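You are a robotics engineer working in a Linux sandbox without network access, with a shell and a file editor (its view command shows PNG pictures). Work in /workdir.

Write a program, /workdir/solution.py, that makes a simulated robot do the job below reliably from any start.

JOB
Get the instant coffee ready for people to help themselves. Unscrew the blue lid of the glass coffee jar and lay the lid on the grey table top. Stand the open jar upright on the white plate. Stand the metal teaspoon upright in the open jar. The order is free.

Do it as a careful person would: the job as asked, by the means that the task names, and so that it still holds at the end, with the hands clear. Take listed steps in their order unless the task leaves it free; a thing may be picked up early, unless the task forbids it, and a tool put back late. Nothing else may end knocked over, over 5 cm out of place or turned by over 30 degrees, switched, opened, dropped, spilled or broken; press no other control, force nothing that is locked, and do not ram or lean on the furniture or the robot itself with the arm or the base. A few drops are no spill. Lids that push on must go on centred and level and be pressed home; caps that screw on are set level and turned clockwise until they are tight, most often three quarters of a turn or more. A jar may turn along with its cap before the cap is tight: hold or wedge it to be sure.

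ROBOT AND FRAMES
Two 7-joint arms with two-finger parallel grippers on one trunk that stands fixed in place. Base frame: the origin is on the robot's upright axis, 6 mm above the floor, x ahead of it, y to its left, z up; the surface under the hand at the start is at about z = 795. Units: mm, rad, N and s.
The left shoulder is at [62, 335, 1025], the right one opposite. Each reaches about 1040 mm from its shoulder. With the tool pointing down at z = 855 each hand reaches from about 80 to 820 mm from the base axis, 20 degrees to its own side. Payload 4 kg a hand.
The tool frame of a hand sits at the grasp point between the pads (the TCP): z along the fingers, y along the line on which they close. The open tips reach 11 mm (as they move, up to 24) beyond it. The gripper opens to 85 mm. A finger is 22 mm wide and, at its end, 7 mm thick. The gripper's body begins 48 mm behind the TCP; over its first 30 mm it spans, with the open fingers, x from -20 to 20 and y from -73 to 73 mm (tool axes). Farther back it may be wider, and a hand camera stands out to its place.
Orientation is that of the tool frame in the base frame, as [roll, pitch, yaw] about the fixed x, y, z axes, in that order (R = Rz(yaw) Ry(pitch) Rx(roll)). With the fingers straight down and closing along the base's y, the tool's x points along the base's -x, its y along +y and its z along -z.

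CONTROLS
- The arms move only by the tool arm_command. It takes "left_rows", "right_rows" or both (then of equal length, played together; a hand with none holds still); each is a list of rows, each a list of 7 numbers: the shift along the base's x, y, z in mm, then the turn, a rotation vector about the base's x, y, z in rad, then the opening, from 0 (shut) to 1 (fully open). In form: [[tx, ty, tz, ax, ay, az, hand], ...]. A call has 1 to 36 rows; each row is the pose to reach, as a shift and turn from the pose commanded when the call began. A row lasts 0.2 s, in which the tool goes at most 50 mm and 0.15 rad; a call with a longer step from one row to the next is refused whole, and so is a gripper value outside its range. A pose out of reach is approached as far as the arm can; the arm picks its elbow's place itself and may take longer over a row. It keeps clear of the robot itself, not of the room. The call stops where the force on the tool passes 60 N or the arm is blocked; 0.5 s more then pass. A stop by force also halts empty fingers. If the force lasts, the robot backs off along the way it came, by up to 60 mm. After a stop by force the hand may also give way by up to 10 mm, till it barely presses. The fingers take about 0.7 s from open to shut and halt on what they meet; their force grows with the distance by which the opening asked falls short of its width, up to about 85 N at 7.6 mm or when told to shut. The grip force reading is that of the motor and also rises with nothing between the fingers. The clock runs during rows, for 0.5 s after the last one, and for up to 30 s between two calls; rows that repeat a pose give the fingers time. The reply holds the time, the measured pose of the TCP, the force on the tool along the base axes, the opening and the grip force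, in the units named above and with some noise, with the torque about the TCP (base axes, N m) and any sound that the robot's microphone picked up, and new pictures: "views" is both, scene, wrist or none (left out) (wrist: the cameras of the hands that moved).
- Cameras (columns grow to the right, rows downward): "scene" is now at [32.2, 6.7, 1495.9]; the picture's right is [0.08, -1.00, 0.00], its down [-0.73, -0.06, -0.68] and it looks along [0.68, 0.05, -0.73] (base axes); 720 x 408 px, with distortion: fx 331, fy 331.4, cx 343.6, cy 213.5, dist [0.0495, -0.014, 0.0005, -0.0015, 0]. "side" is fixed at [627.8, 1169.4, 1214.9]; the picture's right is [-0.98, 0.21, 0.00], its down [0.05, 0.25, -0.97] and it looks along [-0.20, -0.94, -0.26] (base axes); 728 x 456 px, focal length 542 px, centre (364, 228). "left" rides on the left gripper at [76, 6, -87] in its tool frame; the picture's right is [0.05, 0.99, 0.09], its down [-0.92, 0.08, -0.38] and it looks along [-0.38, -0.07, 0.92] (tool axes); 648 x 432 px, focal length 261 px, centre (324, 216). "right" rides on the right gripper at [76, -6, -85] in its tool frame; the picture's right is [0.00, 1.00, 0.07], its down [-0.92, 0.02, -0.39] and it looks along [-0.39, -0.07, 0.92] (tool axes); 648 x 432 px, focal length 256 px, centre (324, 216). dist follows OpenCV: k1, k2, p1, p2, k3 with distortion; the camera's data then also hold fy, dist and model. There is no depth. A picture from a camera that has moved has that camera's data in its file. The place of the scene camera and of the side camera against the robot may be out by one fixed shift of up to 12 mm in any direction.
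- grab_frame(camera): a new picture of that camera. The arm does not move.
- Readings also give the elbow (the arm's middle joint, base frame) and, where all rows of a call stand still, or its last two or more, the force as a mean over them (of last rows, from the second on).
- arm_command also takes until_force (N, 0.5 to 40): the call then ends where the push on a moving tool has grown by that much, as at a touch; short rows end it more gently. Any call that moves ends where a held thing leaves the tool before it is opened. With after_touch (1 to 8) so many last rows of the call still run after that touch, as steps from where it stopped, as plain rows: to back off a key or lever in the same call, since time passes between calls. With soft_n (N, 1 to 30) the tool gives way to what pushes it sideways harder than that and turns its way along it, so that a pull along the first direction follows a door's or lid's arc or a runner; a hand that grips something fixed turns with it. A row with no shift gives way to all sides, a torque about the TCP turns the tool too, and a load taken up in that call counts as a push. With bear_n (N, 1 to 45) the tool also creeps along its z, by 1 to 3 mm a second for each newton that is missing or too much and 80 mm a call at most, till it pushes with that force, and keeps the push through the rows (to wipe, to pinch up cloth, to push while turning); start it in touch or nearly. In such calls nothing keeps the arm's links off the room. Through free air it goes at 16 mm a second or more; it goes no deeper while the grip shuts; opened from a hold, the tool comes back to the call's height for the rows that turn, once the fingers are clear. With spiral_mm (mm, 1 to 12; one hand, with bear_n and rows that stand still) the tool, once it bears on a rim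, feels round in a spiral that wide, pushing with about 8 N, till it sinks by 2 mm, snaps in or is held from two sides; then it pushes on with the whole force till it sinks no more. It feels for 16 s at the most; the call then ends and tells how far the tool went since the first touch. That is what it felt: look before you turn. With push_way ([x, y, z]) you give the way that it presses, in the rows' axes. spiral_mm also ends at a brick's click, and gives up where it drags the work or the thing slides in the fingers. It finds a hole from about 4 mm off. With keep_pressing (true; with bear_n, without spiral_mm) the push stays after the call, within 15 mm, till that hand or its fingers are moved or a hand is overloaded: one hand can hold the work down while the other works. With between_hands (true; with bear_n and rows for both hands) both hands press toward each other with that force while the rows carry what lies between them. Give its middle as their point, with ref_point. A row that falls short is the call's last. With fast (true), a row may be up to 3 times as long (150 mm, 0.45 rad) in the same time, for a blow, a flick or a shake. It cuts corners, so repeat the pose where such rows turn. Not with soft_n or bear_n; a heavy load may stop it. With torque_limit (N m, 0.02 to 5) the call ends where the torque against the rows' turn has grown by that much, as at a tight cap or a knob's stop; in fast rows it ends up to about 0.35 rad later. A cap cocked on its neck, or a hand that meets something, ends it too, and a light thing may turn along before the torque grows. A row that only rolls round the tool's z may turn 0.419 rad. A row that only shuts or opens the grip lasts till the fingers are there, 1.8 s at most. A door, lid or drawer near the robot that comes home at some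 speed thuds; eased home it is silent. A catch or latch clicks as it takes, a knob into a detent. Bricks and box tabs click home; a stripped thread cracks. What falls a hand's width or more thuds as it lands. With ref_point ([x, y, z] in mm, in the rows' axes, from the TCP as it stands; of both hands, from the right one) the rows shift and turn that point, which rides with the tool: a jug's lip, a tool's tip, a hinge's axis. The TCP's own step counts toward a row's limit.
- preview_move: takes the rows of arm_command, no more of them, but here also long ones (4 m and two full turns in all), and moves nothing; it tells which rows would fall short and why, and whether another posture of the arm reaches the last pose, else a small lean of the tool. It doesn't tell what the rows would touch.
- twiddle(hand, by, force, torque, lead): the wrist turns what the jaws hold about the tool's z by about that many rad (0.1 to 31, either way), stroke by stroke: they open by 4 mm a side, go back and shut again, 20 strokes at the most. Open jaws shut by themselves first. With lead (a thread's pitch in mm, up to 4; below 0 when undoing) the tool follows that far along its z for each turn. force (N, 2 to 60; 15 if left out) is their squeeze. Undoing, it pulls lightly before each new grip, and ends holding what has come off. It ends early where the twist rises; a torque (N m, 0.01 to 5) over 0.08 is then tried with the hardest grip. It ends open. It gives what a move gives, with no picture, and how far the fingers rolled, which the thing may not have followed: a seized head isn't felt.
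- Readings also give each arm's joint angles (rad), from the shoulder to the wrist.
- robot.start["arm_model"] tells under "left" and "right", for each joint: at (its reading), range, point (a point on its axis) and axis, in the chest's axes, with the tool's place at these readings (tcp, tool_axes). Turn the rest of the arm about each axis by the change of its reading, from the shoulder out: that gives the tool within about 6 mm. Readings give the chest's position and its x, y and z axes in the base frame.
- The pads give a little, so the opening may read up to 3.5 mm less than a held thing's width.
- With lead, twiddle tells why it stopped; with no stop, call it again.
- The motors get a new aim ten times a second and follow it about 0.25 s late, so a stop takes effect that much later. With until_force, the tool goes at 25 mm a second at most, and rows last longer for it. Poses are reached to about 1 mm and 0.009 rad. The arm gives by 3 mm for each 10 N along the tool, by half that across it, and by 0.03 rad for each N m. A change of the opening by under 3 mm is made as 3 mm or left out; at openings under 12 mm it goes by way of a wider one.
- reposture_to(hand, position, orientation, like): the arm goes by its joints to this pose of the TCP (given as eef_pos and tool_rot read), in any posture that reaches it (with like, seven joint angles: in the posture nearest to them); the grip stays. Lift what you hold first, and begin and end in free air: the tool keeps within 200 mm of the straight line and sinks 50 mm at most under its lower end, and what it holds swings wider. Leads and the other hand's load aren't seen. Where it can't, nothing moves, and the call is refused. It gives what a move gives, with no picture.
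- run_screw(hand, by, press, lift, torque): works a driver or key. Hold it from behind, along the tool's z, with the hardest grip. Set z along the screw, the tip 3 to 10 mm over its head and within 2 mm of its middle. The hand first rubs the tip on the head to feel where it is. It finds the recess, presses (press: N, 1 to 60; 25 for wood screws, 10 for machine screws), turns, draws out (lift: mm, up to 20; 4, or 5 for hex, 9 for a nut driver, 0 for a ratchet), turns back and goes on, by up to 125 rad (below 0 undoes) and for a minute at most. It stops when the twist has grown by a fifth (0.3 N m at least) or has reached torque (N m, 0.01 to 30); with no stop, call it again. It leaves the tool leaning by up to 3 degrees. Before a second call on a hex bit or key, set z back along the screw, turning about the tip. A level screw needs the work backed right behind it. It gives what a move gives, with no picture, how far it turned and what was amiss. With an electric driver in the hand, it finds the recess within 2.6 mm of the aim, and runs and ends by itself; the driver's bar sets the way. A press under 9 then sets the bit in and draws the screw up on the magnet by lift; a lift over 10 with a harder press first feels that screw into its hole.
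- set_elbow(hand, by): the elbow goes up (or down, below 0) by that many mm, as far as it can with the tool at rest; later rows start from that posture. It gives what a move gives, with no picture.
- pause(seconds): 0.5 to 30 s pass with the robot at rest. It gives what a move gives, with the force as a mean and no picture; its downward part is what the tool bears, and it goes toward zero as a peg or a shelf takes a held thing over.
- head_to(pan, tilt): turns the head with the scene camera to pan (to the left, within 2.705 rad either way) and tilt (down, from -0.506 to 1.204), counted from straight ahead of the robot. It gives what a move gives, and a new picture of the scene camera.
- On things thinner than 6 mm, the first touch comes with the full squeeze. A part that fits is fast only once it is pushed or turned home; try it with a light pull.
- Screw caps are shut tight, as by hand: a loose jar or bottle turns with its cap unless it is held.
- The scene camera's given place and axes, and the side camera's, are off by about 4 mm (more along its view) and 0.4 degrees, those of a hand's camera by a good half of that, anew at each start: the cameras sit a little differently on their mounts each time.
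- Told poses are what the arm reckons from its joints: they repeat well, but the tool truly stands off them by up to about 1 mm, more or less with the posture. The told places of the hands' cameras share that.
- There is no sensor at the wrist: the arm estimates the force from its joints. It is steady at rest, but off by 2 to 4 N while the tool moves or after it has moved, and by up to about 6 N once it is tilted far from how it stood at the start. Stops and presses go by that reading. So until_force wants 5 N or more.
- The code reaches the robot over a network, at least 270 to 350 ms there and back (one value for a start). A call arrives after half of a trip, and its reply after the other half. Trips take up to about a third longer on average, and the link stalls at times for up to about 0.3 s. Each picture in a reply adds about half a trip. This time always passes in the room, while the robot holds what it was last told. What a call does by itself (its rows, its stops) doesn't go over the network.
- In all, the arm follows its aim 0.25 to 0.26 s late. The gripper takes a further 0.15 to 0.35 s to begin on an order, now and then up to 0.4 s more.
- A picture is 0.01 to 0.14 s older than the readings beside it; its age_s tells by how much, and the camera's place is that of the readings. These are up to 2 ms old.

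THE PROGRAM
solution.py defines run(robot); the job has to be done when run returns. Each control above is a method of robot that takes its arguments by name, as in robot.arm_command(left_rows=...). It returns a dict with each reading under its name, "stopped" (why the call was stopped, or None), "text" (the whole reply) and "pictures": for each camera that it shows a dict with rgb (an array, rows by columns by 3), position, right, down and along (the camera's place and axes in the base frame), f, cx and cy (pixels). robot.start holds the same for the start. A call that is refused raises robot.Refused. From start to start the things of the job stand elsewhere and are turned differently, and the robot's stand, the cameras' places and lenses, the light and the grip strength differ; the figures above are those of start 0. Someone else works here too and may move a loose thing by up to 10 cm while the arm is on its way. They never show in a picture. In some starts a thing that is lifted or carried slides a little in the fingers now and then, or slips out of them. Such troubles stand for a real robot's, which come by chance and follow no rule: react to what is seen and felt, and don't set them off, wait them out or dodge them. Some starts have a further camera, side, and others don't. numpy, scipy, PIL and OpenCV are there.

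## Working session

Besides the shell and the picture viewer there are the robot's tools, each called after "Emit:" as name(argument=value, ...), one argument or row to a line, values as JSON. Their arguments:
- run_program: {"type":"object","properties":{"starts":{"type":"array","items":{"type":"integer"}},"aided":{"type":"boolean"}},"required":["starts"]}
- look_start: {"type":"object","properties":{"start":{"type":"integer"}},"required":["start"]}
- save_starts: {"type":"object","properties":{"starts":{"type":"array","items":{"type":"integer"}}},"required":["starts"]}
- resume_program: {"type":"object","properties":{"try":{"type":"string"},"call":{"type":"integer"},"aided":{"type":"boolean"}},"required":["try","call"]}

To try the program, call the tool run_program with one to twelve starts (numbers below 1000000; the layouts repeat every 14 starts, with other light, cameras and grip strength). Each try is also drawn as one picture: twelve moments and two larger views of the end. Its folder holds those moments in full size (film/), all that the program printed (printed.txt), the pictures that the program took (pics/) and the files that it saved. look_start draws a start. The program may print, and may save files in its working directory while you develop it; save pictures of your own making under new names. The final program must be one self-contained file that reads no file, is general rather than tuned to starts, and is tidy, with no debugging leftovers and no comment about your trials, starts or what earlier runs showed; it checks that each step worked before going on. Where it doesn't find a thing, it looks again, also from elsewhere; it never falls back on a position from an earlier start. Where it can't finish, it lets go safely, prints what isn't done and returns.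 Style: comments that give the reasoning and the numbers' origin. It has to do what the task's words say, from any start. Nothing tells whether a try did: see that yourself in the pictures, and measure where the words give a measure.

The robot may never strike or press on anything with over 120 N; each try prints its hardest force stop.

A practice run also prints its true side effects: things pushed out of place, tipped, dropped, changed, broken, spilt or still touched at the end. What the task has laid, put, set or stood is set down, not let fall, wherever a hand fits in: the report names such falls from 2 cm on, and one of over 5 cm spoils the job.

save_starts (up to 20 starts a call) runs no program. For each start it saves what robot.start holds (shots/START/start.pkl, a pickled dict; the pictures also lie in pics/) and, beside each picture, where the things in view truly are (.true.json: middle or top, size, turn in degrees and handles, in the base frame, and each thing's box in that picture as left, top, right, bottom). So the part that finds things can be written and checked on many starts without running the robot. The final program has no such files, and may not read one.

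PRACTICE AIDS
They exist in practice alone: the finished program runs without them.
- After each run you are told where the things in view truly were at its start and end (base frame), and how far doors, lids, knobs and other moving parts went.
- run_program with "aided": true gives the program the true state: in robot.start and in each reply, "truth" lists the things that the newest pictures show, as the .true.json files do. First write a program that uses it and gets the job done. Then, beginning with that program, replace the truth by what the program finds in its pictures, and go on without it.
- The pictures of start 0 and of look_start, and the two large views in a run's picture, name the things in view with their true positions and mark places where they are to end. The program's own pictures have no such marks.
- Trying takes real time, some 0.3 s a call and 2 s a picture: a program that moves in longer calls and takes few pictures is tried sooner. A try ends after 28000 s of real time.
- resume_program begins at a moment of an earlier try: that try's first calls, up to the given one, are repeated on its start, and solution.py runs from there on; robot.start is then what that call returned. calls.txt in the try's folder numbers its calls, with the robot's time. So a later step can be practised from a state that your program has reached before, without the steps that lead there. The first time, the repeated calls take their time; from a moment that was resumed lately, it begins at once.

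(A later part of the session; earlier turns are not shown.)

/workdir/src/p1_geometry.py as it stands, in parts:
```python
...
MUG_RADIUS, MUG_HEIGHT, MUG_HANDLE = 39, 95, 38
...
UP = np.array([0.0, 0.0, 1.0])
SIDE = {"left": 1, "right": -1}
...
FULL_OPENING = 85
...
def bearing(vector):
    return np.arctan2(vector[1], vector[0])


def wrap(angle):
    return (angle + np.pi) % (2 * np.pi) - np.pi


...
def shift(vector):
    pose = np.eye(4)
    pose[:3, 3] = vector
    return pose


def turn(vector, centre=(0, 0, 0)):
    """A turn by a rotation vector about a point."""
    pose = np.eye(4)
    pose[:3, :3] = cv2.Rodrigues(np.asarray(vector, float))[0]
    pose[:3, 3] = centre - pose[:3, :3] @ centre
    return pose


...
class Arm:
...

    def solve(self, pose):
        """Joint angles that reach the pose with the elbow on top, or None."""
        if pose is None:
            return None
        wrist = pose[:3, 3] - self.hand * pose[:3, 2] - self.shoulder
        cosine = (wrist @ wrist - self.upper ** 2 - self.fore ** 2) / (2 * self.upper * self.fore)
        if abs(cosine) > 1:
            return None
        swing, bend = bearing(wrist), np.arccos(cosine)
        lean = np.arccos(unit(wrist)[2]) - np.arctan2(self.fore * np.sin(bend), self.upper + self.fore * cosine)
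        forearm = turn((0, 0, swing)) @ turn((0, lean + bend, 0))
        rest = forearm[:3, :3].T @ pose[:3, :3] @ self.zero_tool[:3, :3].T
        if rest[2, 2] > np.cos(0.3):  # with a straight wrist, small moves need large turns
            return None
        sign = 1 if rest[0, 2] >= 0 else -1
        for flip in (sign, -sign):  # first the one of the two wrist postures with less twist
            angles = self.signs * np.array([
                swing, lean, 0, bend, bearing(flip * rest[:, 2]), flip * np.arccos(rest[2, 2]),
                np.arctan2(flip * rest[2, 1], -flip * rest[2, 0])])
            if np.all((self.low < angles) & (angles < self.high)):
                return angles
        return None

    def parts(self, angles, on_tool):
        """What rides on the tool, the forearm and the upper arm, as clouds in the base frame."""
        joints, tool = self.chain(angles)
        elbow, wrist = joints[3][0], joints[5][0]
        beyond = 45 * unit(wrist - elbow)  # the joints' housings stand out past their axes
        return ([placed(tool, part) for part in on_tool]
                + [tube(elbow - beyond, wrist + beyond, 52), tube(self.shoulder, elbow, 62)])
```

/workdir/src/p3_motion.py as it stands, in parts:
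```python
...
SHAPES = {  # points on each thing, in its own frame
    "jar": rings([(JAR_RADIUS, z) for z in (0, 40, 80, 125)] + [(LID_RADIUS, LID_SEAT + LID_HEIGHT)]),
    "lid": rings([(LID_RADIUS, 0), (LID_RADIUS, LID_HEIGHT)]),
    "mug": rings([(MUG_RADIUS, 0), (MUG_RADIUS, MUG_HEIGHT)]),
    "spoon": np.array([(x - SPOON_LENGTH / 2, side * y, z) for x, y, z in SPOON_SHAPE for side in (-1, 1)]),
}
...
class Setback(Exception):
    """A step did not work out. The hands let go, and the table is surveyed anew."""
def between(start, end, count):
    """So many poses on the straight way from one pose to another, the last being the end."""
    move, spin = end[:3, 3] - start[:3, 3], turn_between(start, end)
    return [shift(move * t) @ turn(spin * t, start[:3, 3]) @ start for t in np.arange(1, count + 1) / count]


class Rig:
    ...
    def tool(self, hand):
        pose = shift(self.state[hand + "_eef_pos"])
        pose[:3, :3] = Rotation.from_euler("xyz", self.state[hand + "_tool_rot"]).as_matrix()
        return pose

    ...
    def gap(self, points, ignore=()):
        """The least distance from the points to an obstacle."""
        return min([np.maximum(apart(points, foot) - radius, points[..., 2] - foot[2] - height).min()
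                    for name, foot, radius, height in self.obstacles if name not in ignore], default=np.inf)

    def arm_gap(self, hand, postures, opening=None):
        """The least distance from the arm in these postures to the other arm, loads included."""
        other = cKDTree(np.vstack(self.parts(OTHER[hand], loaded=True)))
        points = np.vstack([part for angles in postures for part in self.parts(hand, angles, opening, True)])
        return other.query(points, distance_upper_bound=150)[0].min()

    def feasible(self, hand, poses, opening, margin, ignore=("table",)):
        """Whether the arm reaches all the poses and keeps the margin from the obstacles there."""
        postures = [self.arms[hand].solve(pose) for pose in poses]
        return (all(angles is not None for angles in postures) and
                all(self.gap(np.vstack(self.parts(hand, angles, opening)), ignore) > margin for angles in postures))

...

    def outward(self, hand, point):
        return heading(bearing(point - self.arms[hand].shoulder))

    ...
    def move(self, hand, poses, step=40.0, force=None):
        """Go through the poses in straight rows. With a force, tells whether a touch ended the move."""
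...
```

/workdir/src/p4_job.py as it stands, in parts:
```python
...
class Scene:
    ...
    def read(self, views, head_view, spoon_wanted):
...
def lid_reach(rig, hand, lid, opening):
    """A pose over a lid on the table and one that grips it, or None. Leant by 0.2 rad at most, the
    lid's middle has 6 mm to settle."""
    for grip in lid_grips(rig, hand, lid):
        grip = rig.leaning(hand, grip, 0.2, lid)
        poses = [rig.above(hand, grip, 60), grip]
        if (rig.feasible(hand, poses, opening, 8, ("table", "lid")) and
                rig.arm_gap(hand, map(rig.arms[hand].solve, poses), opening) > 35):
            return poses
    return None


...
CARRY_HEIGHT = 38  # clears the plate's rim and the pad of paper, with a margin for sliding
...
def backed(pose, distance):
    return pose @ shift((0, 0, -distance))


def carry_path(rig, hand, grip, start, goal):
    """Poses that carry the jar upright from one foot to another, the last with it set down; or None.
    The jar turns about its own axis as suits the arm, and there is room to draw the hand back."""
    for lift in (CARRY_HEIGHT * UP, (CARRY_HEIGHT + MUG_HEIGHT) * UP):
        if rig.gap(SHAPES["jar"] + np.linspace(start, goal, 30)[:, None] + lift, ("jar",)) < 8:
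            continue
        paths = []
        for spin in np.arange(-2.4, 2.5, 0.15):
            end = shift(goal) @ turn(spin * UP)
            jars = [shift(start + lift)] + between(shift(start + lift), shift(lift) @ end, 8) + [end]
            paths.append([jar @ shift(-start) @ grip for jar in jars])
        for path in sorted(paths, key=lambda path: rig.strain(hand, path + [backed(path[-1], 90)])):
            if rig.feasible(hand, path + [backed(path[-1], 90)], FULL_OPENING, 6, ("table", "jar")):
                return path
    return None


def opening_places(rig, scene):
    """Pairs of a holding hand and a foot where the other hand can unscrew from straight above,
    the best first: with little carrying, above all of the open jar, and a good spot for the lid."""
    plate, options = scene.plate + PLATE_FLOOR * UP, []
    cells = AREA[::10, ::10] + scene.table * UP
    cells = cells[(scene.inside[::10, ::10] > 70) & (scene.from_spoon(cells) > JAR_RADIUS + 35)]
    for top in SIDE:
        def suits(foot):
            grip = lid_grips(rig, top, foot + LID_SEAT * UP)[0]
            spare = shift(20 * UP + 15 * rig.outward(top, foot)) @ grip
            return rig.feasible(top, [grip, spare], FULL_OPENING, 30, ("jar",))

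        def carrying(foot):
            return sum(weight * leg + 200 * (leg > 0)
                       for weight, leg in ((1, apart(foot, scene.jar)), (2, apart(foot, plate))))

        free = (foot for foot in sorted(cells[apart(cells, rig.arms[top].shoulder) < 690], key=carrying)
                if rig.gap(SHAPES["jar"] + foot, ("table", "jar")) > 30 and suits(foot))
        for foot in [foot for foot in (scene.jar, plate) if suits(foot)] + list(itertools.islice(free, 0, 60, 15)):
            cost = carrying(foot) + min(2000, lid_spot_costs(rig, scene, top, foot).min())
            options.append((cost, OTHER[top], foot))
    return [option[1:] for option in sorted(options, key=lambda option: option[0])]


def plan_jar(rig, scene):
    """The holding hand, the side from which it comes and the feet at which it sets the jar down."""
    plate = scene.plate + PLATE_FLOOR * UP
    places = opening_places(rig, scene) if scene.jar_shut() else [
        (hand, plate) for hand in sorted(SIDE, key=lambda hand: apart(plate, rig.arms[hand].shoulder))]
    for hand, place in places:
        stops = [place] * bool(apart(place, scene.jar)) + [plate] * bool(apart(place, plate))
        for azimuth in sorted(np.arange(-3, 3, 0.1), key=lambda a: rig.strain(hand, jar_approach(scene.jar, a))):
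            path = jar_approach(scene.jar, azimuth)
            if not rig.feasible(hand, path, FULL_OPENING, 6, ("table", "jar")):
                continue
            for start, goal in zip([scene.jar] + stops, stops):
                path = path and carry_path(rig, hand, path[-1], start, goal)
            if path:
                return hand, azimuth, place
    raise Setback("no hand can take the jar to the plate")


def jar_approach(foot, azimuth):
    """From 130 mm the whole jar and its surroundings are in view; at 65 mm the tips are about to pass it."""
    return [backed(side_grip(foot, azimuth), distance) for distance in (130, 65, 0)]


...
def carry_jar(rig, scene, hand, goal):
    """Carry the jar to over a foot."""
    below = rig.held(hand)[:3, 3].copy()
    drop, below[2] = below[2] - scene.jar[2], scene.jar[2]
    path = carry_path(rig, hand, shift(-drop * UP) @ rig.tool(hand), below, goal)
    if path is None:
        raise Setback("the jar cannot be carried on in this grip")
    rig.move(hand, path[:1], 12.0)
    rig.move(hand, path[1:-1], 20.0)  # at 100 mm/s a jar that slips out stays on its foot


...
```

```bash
    rig.call("head_to", pan=0.0, tilt=0.95)  # the whole table is then in the head's picture
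    missing, tried = {"the table could not be surveyed": None}, []
    for round_number in range(ROUNDS):
        try:
            clear_hands(rig, scene)
            scene.survey(not scene.spoon_in_jar and not rig.holder("spoon"))
            note("survey", scene)
            missing = missing_steps(rig, scene)
            if not missing:
                print("Done: the lid lies on the table, and the jar stands on the plate with the spoon in it.")
                return
            steps = [step for step in missing.values() if step and tried.count(step) < TRIES]
            if steps and round_number < ROUNDS - 1:  # the last round only clears up and looks
                tried.append(steps[0])
                steps[0](rig, scene)
        except (Setback, robot.Refused) as setback:
            print("Setback:", setback)
    try:
        put_down_loads(rig, scene)
    except (Setback, robot.Refused) as setback:
        print("Setback:", setback)
    print("Not done:", "; ".join(missing))
E
sed -i 's/        self.misses = 0/        self.misses = 0\n        self.spoon_in_jar = False/' src/p4_job.py
cat > dev/wrap.py <<'E'


# ======================= development wrapper (not part of the final program) =======================
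import pickle, time, traceback
np.set_printoptions(precision=1, suppress=True, linewidth=250, legacy='1.25')
_LOG = open('log.txt', 'w') if not globals().get('OFFLINE') else None
_TRUTH = {}
def _fmt(x):
    if isinstance(x, (float, np.floating)): return '%.2f' % x
    if isinstance(x, (list, tuple)): return '(' + ' '.join(map(_fmt, x)) + ')'
    return str(x)
def _err(scene, name):
    t = _TRUTH.get({'jar': 'coffee jar', 'plate': 'side plate', 'spoon': 'teaspoon'}.get(name, name)); v = getattr(scene, name)
    if v is None: return name + ' None'
    p = v[:3, 3] if v.ndim == 2 else v
    if not t: return f'{name} {p}' + (' yaw %.0f' % np.degrees(bearing(v[:, 0])) if v.ndim == 2 else '')
    return f"{name} {p} err {p - np.array(t['centre'][:2] + [t['foot_top_z'][0]])}" + (' dyaw %.0f' % np.degrees(wrap(bearing(v[:, 0]) - np.radians(t['yaw']))) if v.ndim == 2 else '')
def note(*a):
    if a[0] == 'survey': a = ('SURVEY z', a[1].table, *[_err(a[1], n) + ';' for n in ('jar', 'lid', 'plate', 'spoon', 'mug')])
    if a[0] == 'close_in': a = ('CLOSE', _err(a[2], a[1]))
    print(' '.join(map(_fmt, a)), file=_LOG, flush=True)
class _Spy:
    def __init__(s, r): s.r = r; s.start = r.start; s.Refused = r.Refused; s.n = 0; s.rec = [('start', {}, s.pack(r.start))]; s.see(r.start)
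    def pack(s, o):
        o = dict(o); o['pictures'] = {k: dict(v, rgb=cv2.imencode('.png', v['rgb'])[1].tobytes()) for k, v in (o.get('pictures') or {}).items()}; return o
    def see(s, o):
        for t in o.get('truth') or []:
            old = _TRUTH.get(t['name']); _TRUTH[t['name']] = t
            if 'centre' in t and old and (np.abs(np.subtract(t['centre'], old['centre'])).max() > 2 or abs(t.get('tilt', 0) - old.get('tilt', 0)) > 2): note('   TRUTH', t['name'], t['centre'], t.get('yaw'), t.get('tilt'))
    def __getattr__(s, name):
        def f(**k):
            s.n += 1
            try: o = getattr(s.r, name)(**k)
            except s.r.Refused as e:
                note(f'#{s.n}', name, 'REFUSED', str(e)[:200]); s.rec.append((name, k, str(e))); raise
            s.rec.append((name, k, s.pack(o)))
            h = k.get('hand') or ('left' if 'left_rows' in k else 'right'); who = '/'.join(x.name for x in traceback.extract_stack()[-5:-1] if x.name not in ('call', 'run', '_real_run'))
            if 'time_s' in o:
                note(f'#{s.n} t{o["time_s"]:.0f}', who, h[0].upper(), np.array(o[h + '_eef_pos']), 'F', np.array(o[h + '_ft_force']), 'w', o[h + '_grip_width'], o[h + '_grasp_force'], 'q', np.array(o[h + '_joint angles']), 'STOP ' + o['stopped'][:150] if o['stopped'] else '', *[f'{x}={o[x]}' for x in o if 'sound' in x or 'hear' in x])
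            else: note(f'#{s.n}', name, k)
            s.see(o)
            return o
        return f
_real_run = run
def run(robot):
    spy = _Spy(robot); t0 = time.time(); c0 = time.process_time()
    try: _real_run(spy)
    finally:
        pickle.dump(spy.rec, open('rec.pkl', 'wb')); print('calls', spy.n, 'real %.0f cpu %.0f' % (time.time() - t0, time.process_time() - c0))
E
cat > dev/fake.py <<'E'
# kinematic dry run of the planner on true and random layouts
import sys,json
OFFLINE=True
exec(open('/workdir/dev/off.py').read())
def note(*a):
    if a[0]=='plan_jar': W['log'].append(f"H={a[1][0]} az{a[2]:.1f} {'plate' if apart(a[3],W['plate'])<1 else 'stay' if apart(a[3],W['jar'])<1 else a[3][:2]}")
ST=pickle.load(open('/workdir/shots/0/start.pkl','rb')); W={}
class Fake:
    class Refused(Exception): pass
    def __init__(s):
        s.start=dict(ST); s.s=dict(ST); s.arms={h:Arm(ST,h) for h in SIDE}; s.n=0
        for a in s.arms.values(): a.low=a.low-.15; a.high=a.high+.15
    def put(s,h,T,q):
        s.s=dict(s.s); s.s[h+'_eef_pos']=T[:3,3].tolist(); s.s[h+'_tool_rot']=Rotation.from_matrix(T[:3,:3]).as_euler('xyz'); s.s[h+'_joint angles']=q; s.s['stopped']=None
    def reposture_to(s,hand,position,orientation,like):
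        s.n+=1; s.put(hand,s.arms[hand].chain(np.array(like))[1],like); return s.s
    def head_to(s,**k): return s.s
    def twiddle(s,hand,**k): s.s=dict(s.s,stopped=None); return s.s
    def arm_command(s,until_force=None,**k):
        s.n+=1; h='left' if 'left_rows' in k else 'right'; rig=W['rig']; T0=rig.tool(h)
        for r in k[h+'_rows']:
            T=shift(r[:3])@turn(r[3:6],T0[:3,3])@T0; q=s.arms[h].solve(T)
            if q is None: W['log'].append('!rowreach:'+sys._getframe(3).f_code.co_name); q=s.s[h+'_joint angles']
            elif np.abs(q-s.s[h+'_joint angles']).max()>.5: W['log'].append('!jump:'+sys._getframe(3).f_code.co_name)
            s.put(h,T,q)
            low=placed(T,np.vstack(hand_parts(round(rig.width(h))))); fl=W['z']
            if h in rig.loads:
                low=np.vstack([low,placed(T@rig.loads[h][1],SHAPES[rig.loads[h][0]])]); fl+=5*(apart(T[:3,3],W['plate'])<60)
            if until_force and low[:,2].min()<fl-1 and r[2]<0: s.s['stopped']='force'; break
        w=r[6]*85; f=sys._getframe(3)
        if w>0: s.s[h+'_grip_width']=w
        elif f.f_code.co_name=='take': s.s[h+'_grip_width']={'jar':75,'lid':65,'spoon':5}[f.f_locals['name']]
        return s.s
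def rect(c,a,d,w): return np.minimum(d/2-np.abs((AREA-c)@heading(a)),w/2-np.abs((AREA-c)@heading(a+np.pi/2)))
def fake_survey(self,*a):
    W['rig']=self.rig
    if self.table is None:
        self.table=W['z']; self.jar=W['jar']; self.lid=W['jar']+141*UP; self.plate=W['plate']; self.mug=W['mug']; self.spoon=W['spoon']
        self.inside=rect(W['T'][:3,3],W['a'],560,1160)
    r=self.inside-4
    for p in W['papers']: r=np.minimum(r,-rect(p,W['a'],279,216)-8)
    for p,rad in((self.plate,125),(self.jar,65),(self.mug[:3,3],70)): r=np.minimum(r,apart(AREA,p)-rad)
    self.room=np.minimum(r,self.from_spoon(AREA)-22); self.ever_room=np.maximum(self.ever_room,self.room); self.publish(); W['scene']=self
Scene.survey=fake_survey
Rig.look=lambda *a:None
_i=Rig.__init__
def init(self,r): _i(self,r); W['rig']=self
Rig.__init__=init
find_lid=lambda *a:W['scene'].lid
find_jar=lambda *a:W['scene'].jar
find_plate=lambda *a:W['scene'].plate
find_spoons=lambda *a:[(W['scene'].spoon,1)]
_pp=pass_spoon
def pass_spoon(rig,scene,g):
    W['log'].append('A=%s lean%.2f beta%s'%(g[0],np.arccos(min(1,-rig.loads[g][1][2,2])),grip_angle(rig,scene,OTHER[g]))); _pp(rig,scene,g)
def print(*a): W['log'].append(' '.join(map(str,a))[:60])
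def layout(seed):
    g=np.random.default_rng(seed); u=g.uniform; z=u(788,808)
    while True:
        a=np.radians(u(-7,7))+np.pi*(g.random()<.25); T=shift((u(450,625),u(-125,100),z))@turn(a*UP)
        P=dict(jar=(u(60,240),u(-240,200)),plate=(u(150,207),u(30,380)),mug=(u(125,246),u(-510,-375)),spoon=(u(75,250),u(-330,0)))
        P={k:placed(T,(*v,0)) for k,v in P.items()}; S=shift(P['spoon'])@turn(u(0,7)*UP); e=placed(S,[(-70,0,0),(70,0,0)]); M=shift(P['mug'])@turn(u(0,7)*UP)
        if apart(P['jar'],P['plate'])>190 and apart(P['jar'],P['mug'])>160 and from_line(P['jar'],*e)>80 and from_line(P['plate'],*e)>115 and from_line(P['mug'],*e)>95 and max(apart(p,(0,0)) for k,p in P.items() if k!='mug')<880: break
    W.clear(); W.update(P,z=z,T=T,a=a,spoon=S,mug=M,log=[],papers=[placed(T,p) for p in((-120,400,0),(-120,130,0),(u(-120,-20),u(-220,-130),0),(u(-140,-20),-450,0))])
if __name__=='__main__':
  for seed in eval(sys.argv[1]):
    layout(seed); t0=time.time(); f=Fake(); run(f); L=list(dict.fromkeys(W['log']))
    ok=not any(x.startswith(('Set','Not','!')) for x in L)
    if not ok or len(sys.argv)>2: sys.stdout.write(f"{seed} J{W['jar'][:2]} P{W['plate'][:2]} S{W['spoon'][:2,3]}@{np.degrees(bearing(W['spoon'][:,0])):.0f} M{W['mug'][:2,3]} n{f.n} {time.time()-t0:.0f}s "+' | '.join(x[:4] if x.startswith('Done') else x for x in L)+'\n'); sys.stdout.flush()
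E
python dev/fake.py "range(12)" v 2>&1 | tail -20
```

```text
0 J[227.4  43.7] P[ 249.2 -151.2] S[380.2 109.2]@13 M[237.6 470.6] n59 2s H=l az-2.2 plate | !jump:take_jar | !jump:carry_jar | !jump:serve_jar | A=l lean0.00 beta0 | Done
1 J[ 724.1 -196.1] P[751.3 247.1] S[ 738.6 -289.1]@33 M[ 730.7 -506.3] n63 2s H=r az0.9 [650. 100.] | A=r lean0.00 beta0 | Done
2 J[ 649.3 -156.5] P[625.3 128.6] S[ 558. -182.]@-92 M[ 649.  -433.6] n61 2s H=r az-0.5 plate | !jump:take_jar | A=r lean0.00 beta0 | Done
3 J[ 687.7 -141.8] P[729.1 172.5] S[ 704.9 -302. ]@-125 M[ 661. -569.] n57 2s H=l az-1.2 stay | A=r lean0.00 beta0 | Done
4 J[591.6 124.8] P[623.2 347.2] S[ 623.2 -175.8]@-44 M[ 656. -376.] n59 2s H=r az1.4 plate | A=r lean0.00 beta0 | Done
5 J[606.6  37.7] P[672.8 377.8] S[ 784.2 -207.7]@-1 M[ 703.7 -378.4] n59 2s H=r az1.3 plate | A=r lean0.05 beta0 | Done
6 J[691.5 147.2] P[694.5 358.5] S[ 726.6 -238.2]@33 M[ 636.1 -410.8] n59 2s H=r az1.1 plate | A=r lean0.00 beta0 | Done
7 J[ 605.2 -216.7] P[683.3 265.8] S[ 692.9 -193.9]@-96 M[ 706.6 -489.1] n59 2s H=r az1.0 plate | !jump:take_jar | A=r lean0.00 beta0 | Done
8 J[ 606.  -293.9] P[662.1  94.2] S[ 572.9 -110.3]@-71 M[ 696.4 -490.3] n60 2s H=r az-0.8 plate | !jump:take_jar | A=r lean0.00 beta0 | Done
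9 J[321.8  36.1] P[ 272.4 -181.2] S[425.6 263.4]@22 M[361.  478.5] n59 2s H=l az-2.0 plate | !jump:take_jar | !jump:carry_jar | !jump:serve_jar | A=l lean0.00 beta0 | Done
10 J[ 756.4 -260.9] P[705.4 285.5] S[ 672.6 -214.4]@-140 M[ 728.  -450.6] n60 2s H=r az-0.6 plate | A=r lean0.00 beta0 | Done
11 J[384.7 -56.1] P[ 422.5 -268.3] S[448.4 203.6]@115 M[439.4 529.4] n58 2s H=l az-1.8 plate | !jump:take_jar | !jump:carry_jar | A=l lean0.00 beta0 | Done
```

```bash
cd /workdir && python - <<'E'
s=open('src/p1_geometry.py').read()
s=s.replace('''    def solve(self, pose):
        """Joint angles that reach the pose with the elbow on top, or None."""''','''    def solve(self, pose, coming_from=None):
        """Joint angles that reach the pose with the elbow on top, or None. Of the wrist's two ways
        to bend, rows keep the one that the arm comes from; else the less twisted is tried first."""''')
s=s.replace('''        for flip in (sign, -sign):  # first the one of the two wrist postures with less twist
''','''        for flip in (sign, -sign) if coming_from is None else (np.sign(coming_from[5] * self.signs[5]),):
''')
s=s.replace('''    def parts(self, angles, on_tool):''','''    def follow(self, poses, angles=None):
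        """The postures in which rows take the arm through the poses, or None if they cannot."""
        postures = []
        for pose in poses:
            before, angles = angles, self.solve(pose, angles)
            if angles is None or before is not None and np.abs(angles - before).max() > 1.5:
                return None
            postures.append(angles)
        return postures

    def parts(self, angles, on_tool):''')
open('src/p1_geometry.py','w').write(s)
s=open('src/p3_motion.py').read()
a=s.index('    def feasible('); b=s.index('    def outward(')
s=s[:a]+'''    def feasible(self, hand, poses, opening, margin, ignore=("table",), coming_from=None):
        """The arm's postures in the poses, if it reaches them all and keeps the margin; else None."""
        postures = self.arms[hand].follow(poses, coming_from)
        if postures and all(self.gap(np.vstack(self.parts(hand, one, opening)), ignore) > margin for one in postures):
            return postures
        return None

    def strain(self, hand, poses, coming_from=None):
        """How near the poses take the joints to the ends of their ranges; inf if out of reach."""
        arm = self.arms[hand]
        postures = arm.follow(poses, coming_from)
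        if postures is None:
            return np.inf
        return np.mean(((2 * np.array(postures) - arm.low - arm.high) / (arm.high - arm.low)) ** 4)

'''+s[b:]
open('src/p3_motion.py','w').write(s)
s=open('src/p4_job.py').read()
a=s.index('def carry_path'); b=s.index('def opening_places')
s=s[:a]+'''def carry_path(rig, hand, angles, grip, start, goal):
    """Poses that carry the jar upright from one foot to another, the last with it set down, and the
    arm's posture there; or None. The jar turns about its own axis as suits the arm, and there is
    room to draw the hand back."""
    for lift in (CARRY_HEIGHT * UP, (CARRY_HEIGHT + MUG_HEIGHT) * UP):
        if rig.gap(SHAPES["jar"] + np.linspace(start, goal, 30)[:, None] + lift, ("jar",)) < 8:
            continue
        paths = []
        for spin in np.arange(-2.4, 2.5, 0.15):
            end = shift(goal) @ turn(spin * UP)
            jars = [shift(start + lift)] + between(shift(start + lift), shift(lift) @ end, 8) + [end]
            path = [jar @ shift(-start) @ grip for jar in jars]
            paths.append(path + [backed(path[-1], 90)])
        for path in sorted(paths, key=lambda path: rig.strain(hand, path, angles)):
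            postures = rig.feasible(hand, path, FULL_OPENING, 6, ("table", "jar"), angles)
            if postures:
                return path[:-1], postures[-2]
    return None


'''+s[b:]
a=s.index('        for azimuth in sorted(np.arange(-3'); b=s.index('    raise Setback("no hand can take the jar')
s=s[:a]+'''        ahead = bearing(rig.outward(hand, scene.jar))

        def awkwardness(swing):  # an arm that comes round from its own side leaves the other one more room
            return rig.strain(hand, jar_approach(scene.jar, ahead + swing)) + 0.1 * (swing * SIDE[hand] > 0)

        for azimuth in ahead + np.array(sorted(np.arange(-2, 2, 0.1), key=awkwardness)):
            path = jar_approach(scene.jar, azimuth)
            postures = rig.feasible(hand, path, FULL_OPENING, 6, ("table", "jar"))
            leg = postures and (path, postures[-1])
            for start, goal in zip([scene.jar] + stops, stops):
                leg = leg and carry_path(rig, hand, leg[1], leg[0][-1], start, goal)
            if leg:
                return hand, azimuth, place
'''+s[b:]
s=s.replace('''    path = carry_path(rig, hand, shift(-drop * UP) @ rig.tool(hand), below, goal)
    if path is None:
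        raise Setback("the jar cannot be carried on in this grip")
    rig.move(hand, path[:1], 12.0)
    rig.move(hand, path[1:-1], 20.0)''','''    leg = carry_path(rig, hand, rig.angles(hand), shift(-drop * UP) @ rig.tool(hand), below, goal)
    if leg is None:
        raise Setback("the jar cannot be carried on in this grip")
    rig.move(hand, leg[0][:1], 12.0)
    rig.move(hand, leg[0][1:-1], 20.0)''')
s=s.replace('''        if (rig.feasible(hand, poses, opening, 8, ("table", "lid")) and
                rig.arm_gap(hand, map(rig.arms[hand].solve, poses), opening) > 35):
''','''        postures = rig.feasible(hand, poses, opening, 8, ("table", "lid"))
        if postures and rig.arm_gap(hand, postures, opening) > 35:
''')
open('src/p4_job.py','w').write(s)
E
sed -i "s/q=s.arms\[h\].solve(T)/q=s.arms[h].solve(T,s.s[h+'_joint angles'])/" dev/fake.py
cat > mk.sh <<'E'
#!/bin/sh
cd /workdir; cat src/p[0-9]*.py dev/wrap.py > solution.py; python -m py_compile solution.py
E
chmod +x mk.sh; ./mk.sh; export OMP_NUM_THREADS=1 OPENBLAS_NUM_THREADS=1; (python dev/fake.py "range(0,50)" & python dev/fake.py "range(50,100)"; wait) 2>&1 | tail -30 | cut -c1-330
```

```text
18 J[ 822.4 -128. ] P[785.8 293.9] S[ 810.  -321.8]@7 M[ 749.4 -521. ] n56 3s H=r az0.8 [690. 140.] | Setback: no hand can get at the spoon | Not done: the spoon does not stand in the jar
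22 J[ 778.8 -118.6] P[797.3 299. ] S[786.2 -25.5]@24 M[ 883.  -356.1] n56 3s H=r az0.9 [690. 160.] | Setback: no hand can get at the spoon | Not done: the spoon does not stand in the jar
25 J[ 712.1 -290.9] P[794.3  13.4] S[ 826.3 -184.5]@12 M[ 803.  -565.9] n54 4s H=l az-1.0 stay | Setback: no hand can get at the spoon | Not done: the spoon does not stand in the jar
27 J[315.4 329.1] P[339.4 -40.6] S[402.  135.4]@4 M[288.4 550.5] n63 4s H=r az1.9 plate | Setback: no bare table top for the lid is within reach | A=l lean0.00 beta0 | Done
45 J[343.6 115.7] P[ 271.6 -167.5] S[301.3 266.3]@124 M[326.8 403.4] n70 4s H=r az1.9 stay | Setback: no bare table top for the lid is within reach | H=r az1.6 plate | A=l lean0.10 beta0 | Done
```

Emit:
run_program(
  starts=[0,3],
  aided=true,
)

```text
start 0: the program ran to its end; ended at 524 s after 246 calls; force stops 0; side effects: none; picture: runs/012_start0/film.png
truly, at the start (base frame, mm): coffee jar middle [738.0, 64.0, 876.0], turned -178.0 degrees; sorting table top top [524.0, 60.0, 795.0], turned -85.0 degrees; side plate middle [694.0, 361.0, 804.0], turned 163.0 degrees; teaspoon middle [661.0, -61.0, 802.0], turned 92.0 degrees; original contract middle [461.0, -126.0, 796.0], turned -76.0 degrees; requisition form middle [394.0, 180.0, 795.0], its own corners [[253.0, 287.0, 795.0], [255.0, 71.0, 795.0], [534.0, 74.0, 795.0], [532.0, 290.0, 795.0]], 100% lying open; lid middle [738.0, 64.0, 948.0], turned -178.0 degrees
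truly, at the end (base frame, mm): coffee jar middle [738.0, 64.0, 876.0], turned -178.0 degrees; sorting table top top [524.0, 60.0, 795.0], turned -85.0 degrees; side plate middle [694.0, 361.0, 804.0], turned 163.0 degrees; teaspoon middle [661.0, -61.0, 802.0], turned 92.0 degrees; blank paper block middle [422.0, -409.0, 809.0], turned -89.0 degrees; circular middle [372.0, 449.0, 795.0], its own corners [[220.0, 538.0, 795.0], [248.0, 324.0, 795.0], [525.0, 361.0, 795.0], [496.0, 575.0, 795.0]], 100% lying open; mug middle [681.0, -306.0, 842.0], turned -92.0 degrees
Setback: the jar is not where it was
Setback: the jar is not where it was
Setback: the jar is not where it was
Setback: the jar is not where it was
Setback: the jar is not where it was
Not done: the lid does not lie on the table top; the jar does not stand open on the plate; the spoon does not stand in the jar
calls 246 real 783 cpu 85

start 3: the program ran to its end; ended at 595 s after 256 calls; force stops 0; side effects: none; picture: runs/012_start3/film.png
truly, at the start (base frame, mm): coffee jar middle [490.0, 115.0, 883.0], turned 179.0 degrees; sorting table top top [542.0, -1.0, 801.0], turned 85.0 degrees; side plate middle [325.0, -136.0, 811.0], turned -96.0 degrees; teaspoon middle [304.0, 31.0, 808.0], turned 53.0 degrees; lid middle [490.0, 115.0, 955.0], turned -124.0 degrees
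truly, at the end (base frame, mm): coffee jar middle [363.0, -109.0, 889.0], turned -155.0 degrees; sorting table top top [542.0, -1.0, 801.0], turned 85.0 degrees; side plate middle [334.0, -128.0, 811.0], turned -96.0 degrees; teaspoon middle [304.0, 31.0, 808.0], turned 53.0 degrees; mug middle [421.0, 503.0, 849.0], turned 65.0 degrees; circular middle [627.0, -410.0, 801.0], its own corners [[763.0, -523.0, 801.0], [770.0, -307.0, 801.0], [491.0, -297.0, 801.0], [484.0, -513.0, 801.0]], 100% lying open; blank paper block middle [692.0, 455.0, 816.0], turned 85.0 degrees
Setback: the jar is not where it was
Setback: the jar is not where it was
Setback: the jar is not where it was
Setback: a move is out of reach
Setback: stopped (left hand): the held thing left the tool; the commanded pose is now the measured one
Setback: the jar is not where it was
Not done: the jar does not stand open on the plate; the spoon does not stand in the jar
calls 256 real 942 cpu 80
```

```bash
cd /workdir; grep -v '^#' runs/012_start0/log.txt | head -14 | cut -c1-260; echo; grep -v -e 'survey/travel' -e grab_frame -e '^mug' -e '^spoons' -e clear_hands/travel runs/012_start3/log.txt | cut -c1-215 | sed -n '1,95p' | grep -v '^SURVEY'
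```

```text
table 4.75 [539.5  76.9   0. ]
plate [692. 360.   0.] 0.89
jar (([735.5  65.8 796. ] 0.35 0.41) ([387.8 680.8 796. ] 0.17 0.12))
mug [ 678. -288.  796.] 0.51
lid [738.  64. 937.] 0.94
spoons (([658. -60.] 91.79 0.24) ([470.4 455.4] 94.57 0.16) ([564.6 -97.9] -83.73 0.14))
SURVEY z 796.00 jar [735.5  65.8 796. ] err [-2.5  1.8  2. ]; lid [736.   64.  934.5] err [-2.   0.  -0.5]; plate [692. 360. 796.] err [-2. -1.  2.]; spoon [658. -60. 796.] err [-3.  1.  2.] dyaw -0; mug [ 681.  -288.8  796. ] err [ 0.  17.2  2. ] dyaw 2;
plan_jar right 1.03 [692. 360. 801.]
jar (([737.5  64.2 796. ] 0.37 0.48) ([648.5 139.8 796. ] 0.20 0.05))
CLOSE jar [737.5  64.2 796. ] err [-0.5  0.2  2. ]
jar (([771.   97.2 796. ] 0.26 0.50) ([691.  144.5 796. ] 0.22 0.02))
plate [692. 360.   0.] 0.89
jar (([735.8  65.2 796. ] 0.36 0.41) ([386.  677.8 796. ] 0.17 0.13))
mug [ 678. -288.  796.] 0.51

#1 t1 <module> R [ 361.3 -102.9 1155.4] F [-0.1  0.1 -0.1] w 85.20 0.00 q [ 0.5  0.2 -0.2  1.3  0.   1.6  2.5] 
#2 t4 clear_hands/move L [ 319.3  199.4 1284.1] F [ 0.9 -1.2 -1. ] w 85.20 0.10 q [ 0.8 -0.1  0.3  1.2  0.1  1.9  2.6] 
#3 t6 clear_hands/move R [ 361.3 -103.  1235.7] F [-0.5  2.2 -0.7] w 85.20 0.20 q [ 0.5  0.2 -0.2  1.1  0.   1.9  2.5] 
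table -5.25 [ 514.1 -131.6    0. ]
plate [ 326. -138.    0.] 0.90
jar (([489.8 112.2 801. ] 0.34 0.53) ([ 173.8 -422.   801. ] 0.26 0.18))
lid [490. 116. 942.] 0.94
plan_jar right 1.50 [ 326. -138.  806.]
#19 t59 serve_jar/take_jar/travel R [480.  -18.1 889.5] F [ 0.   1.9 -0.1] w 85.20 0.10 q [-0.   1.  -0.   2.   1.5 -1.3 -0.1] 
jar (([494.5 141.5 801. ] 0.35 0.60))
plate [ 326. -138.    0.] 0.92
jar (([489.5 111.8 801. ] 0.35 0.52) ([ 173.8 -421.8  801. ] 0.27 0.18))
lid [490. 116. 942.] 0.94
plan_jar right 1.50 [ 326. -138.  806.]
#36 t104 serve_jar/take_jar/travel R [479.6 -19.  889.3] F [-1.3  1.1 -1.5] w 85.20 0.00 q [-0.   1.  -0.   2.   1.5 -1.4 -0.1] 
jar (([494.2 141.  801. ] 0.35 0.60) ([355.5  33.5 801. ] 0.16 0.02))
plate [ 326. -138.    0.] 0.90
jar (([489.8 112.  801. ] 0.35 0.53) ([ 179.2 -372.8  801. ] 0.27 0.19))
lid [490. 116. 942.] 0.94
plan_jar right 1.50 [ 326. -138.  806.]
#53 t152 serve_jar/take_jar/travel R [479.7 -18.7 889.1] F [-1.2  3.5 -0.4] w 85.20 0.10 q [-0.   1.  -0.   2.   1.5 -1.3 -0.1] 
jar (([494. 141. 801.] 0.35 0.60) ([416.2  93.8 801. ] 0.20 0.02))
plate [ 326. -138.    0.] 0.90
jar (([488.8 111.8 801. ] 0.34 0.53) ([ 179. -373.  801.] 0.26 0.18))
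lid [490. 116. 942.] 0.94
plan_jar right 1.50 [ 326. -138.  806.]
#70 t197 serve_jar/take_jar/travel R [479.1 -18.8 889.3] F [-1.1  3.3 -0.5] w 85.20 0.00 q [-0.   1.  -0.   2.   1.5 -1.4 -0.1] 
jar (([490.2 116.5 801. ] 0.35 0.59))
CLOSE jar [490.2 116.5 801. ] err [0.2 1.5 0. ]
#72 t202 serve_jar/take_jar/move R [484.9  49.3 877.9] F [-1.3  1.1 -0.9] w 85.20 0.00 q [ 0.1  1.  -0.1  2.   1.4 -1.3 -0.1] 
jar (([490.2 116.2 801. ] 0.32 0.60) ([379.5  66.8 801. ] 0.16 0.11))
CLOSE jar [490.2 116.2 801. ] err [0.2 1.2 0. ]
#74 t206 serve_jar/take_jar/move R [490.3 112.2 866.3] F [-1.2  1.7 -0.4] w 85.20 0.00 q [ 0.2  1.1 -0.2  1.9  1.3 -1.2 -0.1] 
#75 t208 take_jar/take/grip R [490.6 111.7 866.9] F [-1.3  2.4 -0.9] w 74.70 75.40 q [ 0.2  1.1 -0.2  1.9  1.3 -1.2 -0.2] 
#76 t209 serve_jar/jar_to_plate/travel L [ 479.9  438.7 1195.2] F [ 0.  -0.8  0.7] w 85.20 0.10 q [-0.3  0.1  0.1  1.3 -0.1  1.4  0.3] 
#77 t211 jar_to_plate/carry_jar/move R [490.3 111.4 904.2] F [-1.3  2.6 -6.8] w 76.50 73.70 q [ 0.2  1.  -0.2  1.9  1.3 -1.2 -0.2] 
   TRUTH coffee jar (491.00 114.00 915.00) 179.00 0
   TRUTH lid (491.00 114.00 988.00) -124.00 0
#78 t215 jar_to_plate/carry_jar/move R [ 327.8 -142.4  910.2] F [ 0.   3.5 -5.4] w 75.30 63.50 q [-0.2  0.9  0.1  2.   2.2 -1.5 -0.1] 
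   TRUTH coffee jar (326.00 -139.00 924.00) -153.00 0
   TRUTH lid (326.00 -139.00 997.00) -96.00 0
plate [ 326. -136.    0.] 0.96
CLOSE plate [ 326. -136.  801.] err [1. 0. 0.]
#80 t221 set_jar_down/feel/move R [ 328.7 -141.4  874.6] F [-1.1  2.7 -3.3] w 75.30 63.10 q [-0.2  1.   0.1  2.   2.2 -1.5 -0. ] STOP stopped in row 21 (right hand): the force on the tool changed by as much as was a
   TRUTH coffee jar (327.00 -138.00 889.00) -153.00 0
   TRUTH lid (327.00 -138.00 962.00) -96.00 0
#81 t225 unscrew/close_in/travel L [ 324.  -139.  1041.2] F [0.9 0.4 0.1] w 85.20 0.00 q [ 1.   0.6 -0.   1.1  0.   1.5 -0. ] 
lid [ 326. -132.  947.] 0.91
CLOSE lid [ 327.  -137.5  947. ] err [ 0.   0.5 -2. ]
#83 t227 serve_jar/unscrew/move L [ 327.7 -137.8 1002.4] F [0.9 0.2 0.8] w 85.20 0.00 q [ 1.   0.6 -0.   1.2  0.   1.4 -0. ] 
#84 t229 serve_jar/unscrew/move L [ 327.  -137.4  970.6] F [0.3 0.5 0.3] w 85.20 0.00 q [ 1.   0.6 -0.   1.3  0.   1.3 -0. ] 
#85 t257 serve_jar/unscrew L [ 325.8 -137.2  980.5] F [ 2.4  0.3 -0.2] w 65.70 76.80 q [ 1.4  0.6  0.7  1.3 -0.4  1.4 -3. ] STOP it has come off its thread and is still held
   TRUTH lid (326.00 -138.00 971.00) -86.00 1
#86 t258 unscrew/take/grip L [ 325.8 -137.2  980.5] F [2.4 0.3 0.1] w 65.70 75.90 q [ 1.4  0.6  0.7  1.3 -0.4  1.4 -3. ] 
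#87 t259 clear_hands/move L [ 325.8 -137.2  980.5] F [2.5 0.5 0.1] w 65.70 76.80 q [ 1.4  0.6  0.7  1.3 -0.4  1.4 -3. ] 
#88 t260 set_jar_down/feel/move R [ 328.2 -141.4  874.7] F [-0.9  2.2 -3.9] w 75.30 63.20 q [-0.2  1.   0.1  2.   2.2 -1.5 -0. ] STOP stopped in row 3 (right hand): the force on the tool changed by as much as was as
#89 t262 clear_hands/release/grip R [ 328.3 -141.4  874.7] F [-0.3  2.9  0.2] w 85.20 0.10 q [-0.2  1.   0.1  2.   2.2 -1.5 -0. ] 
#90 t264 clear_hands/move R [ 356.9 -215.4  888.7] F [-0.8  3.9  0.4] w 85.20 0.00 q [-0.3  1.   0.1  1.9  2.3 -1.7 -0.1] 
   TRUTH coffee jar (363.00 -109.00 889.00) -155.00 0
   TRUTH side plate (334.00 -128.00 811.00) -96.00 0
   TRUTH lid (484.00 438.00 1186.00) 147.00 17
   TRUTH lid (400.00 199.00 1185.00) 154.00 8
   TRUTH lid (623.00 168.00 1186.00) 153.00 24
   TRUTH lid (558.00 238.00 818.00) 134.00 0
#103 t302 clear_hands/release/grip L [ 593.8  274.2 1196.6] F [2.5 0.7 1.3] w 32.10 0.00 q [ 0.1  0.3  0.   1.1  0.1  1.4 -0.1] 
#105 t307 clear_hands/release/grip L [ 480.1  438.6 1195.3] F [ 2.4  0.4 -0.4] w 84.90 0.00 q [-0.2  0.1  0.1  1.3 -0.1  1.4  0.3] 
plate [ 336. -128.    0.] 0.75
jar (([ 362.8 -113.5  801. ] 0.35 0.31) ([556.2 242.5 801. ] 0.19 0.21))
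jar (([ 363.5 -110.2  806. ] 0.40 0.45) ([204.8 -66.8 806. ] 0.26 0.39))
lid [558. 236. 801.] 0.92
#120 t337 move_lid/close_in/travel L [557.2 235.4 888.1] F [ 0.7 -0.5  0.2] w 84.90 0.10 q [ 0.2  0.6 -0.   1.5  0.   1.  -0. ] 
lid [554. 240. 804.] 0.91
CLOSE lid [558.5 238.  804. ] err [ 0.5  0.  -1. ]
#122 t340 move_lid/move L [558.6 238.  828.8] F [0.5 1.  0.5] w 84.90 0.00 q [ 0.2  0.7 -0.   1.6  0.   0.8 -0. ] 
#123 t342 move_lid/take/grip L [558.7 237.8 829.1] F [0.7 1.2 0.9] w 65.70 75.50 q [ 0.2  0.7 -0.   1.6  0.   0.8 -0. ] 
#124 t344 move_lid/move L [558.3 238.  888.4] F [ 0.5  0.4 -0.5] w 65.70 75.80 q [ 0.2  0.6 -0.   1.5  0.   1.  -0. ] 
   TRUTH lid (558.00 238.00 877.00) 134.00 0
#125 t346 move_lid/lay_lid/travel L [435.1  36.8 885. ] F [1.2 0.4 0.3] w 65.70 75.90 q [ 0.6  0.6 -0.   1.6  0.   0.9 -0. ] 
   TRUTH lid (434.00 37.00 874.00) 107.00 0
#126 t347 move_lid/lay_lid/move L [435.5  38.  871.2] F [0.7 1.  0.7] w 65.70 76.20 q [ 0.6  0.6 -0.   1.7  0.   0.9 -0. ] 
   TRUTH lid (435.00 38.00 860.00) 107.00 0
#127 t353 move_lid/lay_lid/move L [436.2  38.4 825.1] F [1.3 0.5 0.7] w 65.70 76.00 q [ 0.6  0.7 -0.   1.7  0.   0.8 -0. ] STOP stopped in row 26 (left hand): the force on the tool changed by as much as was asked; t
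   TRUTH lid (436.00 38.00 814.00) 107.00 0
#128 t355 lay_lid/release/grip L [436.2  38.3 825.2] F [1.2 0.3 0. ] w 85.20 0.00 q [ 0.6  0.7 -0.   1.7  0.   0.8 -0. ] 
#129 t356 move_lid/lay_lid/move L [436.1  37.7 885.2] F [ 0.4 -0.5 -0.1] w 85.20 0.00 q [ 0.6  0.6 -0.   1.6  0.   0.9 -0. ] 
plate [ 336. -128.    0.] 0.73
jar (([ 363.2 -113.8  801. ] 0.35 0.31) ([ 180.  -372.5  801. ] 0.26 0.18))
jar (([ 363.5 -110.2  806. ] 0.40 0.46) ([206.8 -71.  806. ] 0.25 0.39))
lid [434.  36. 801.] 0.94
```

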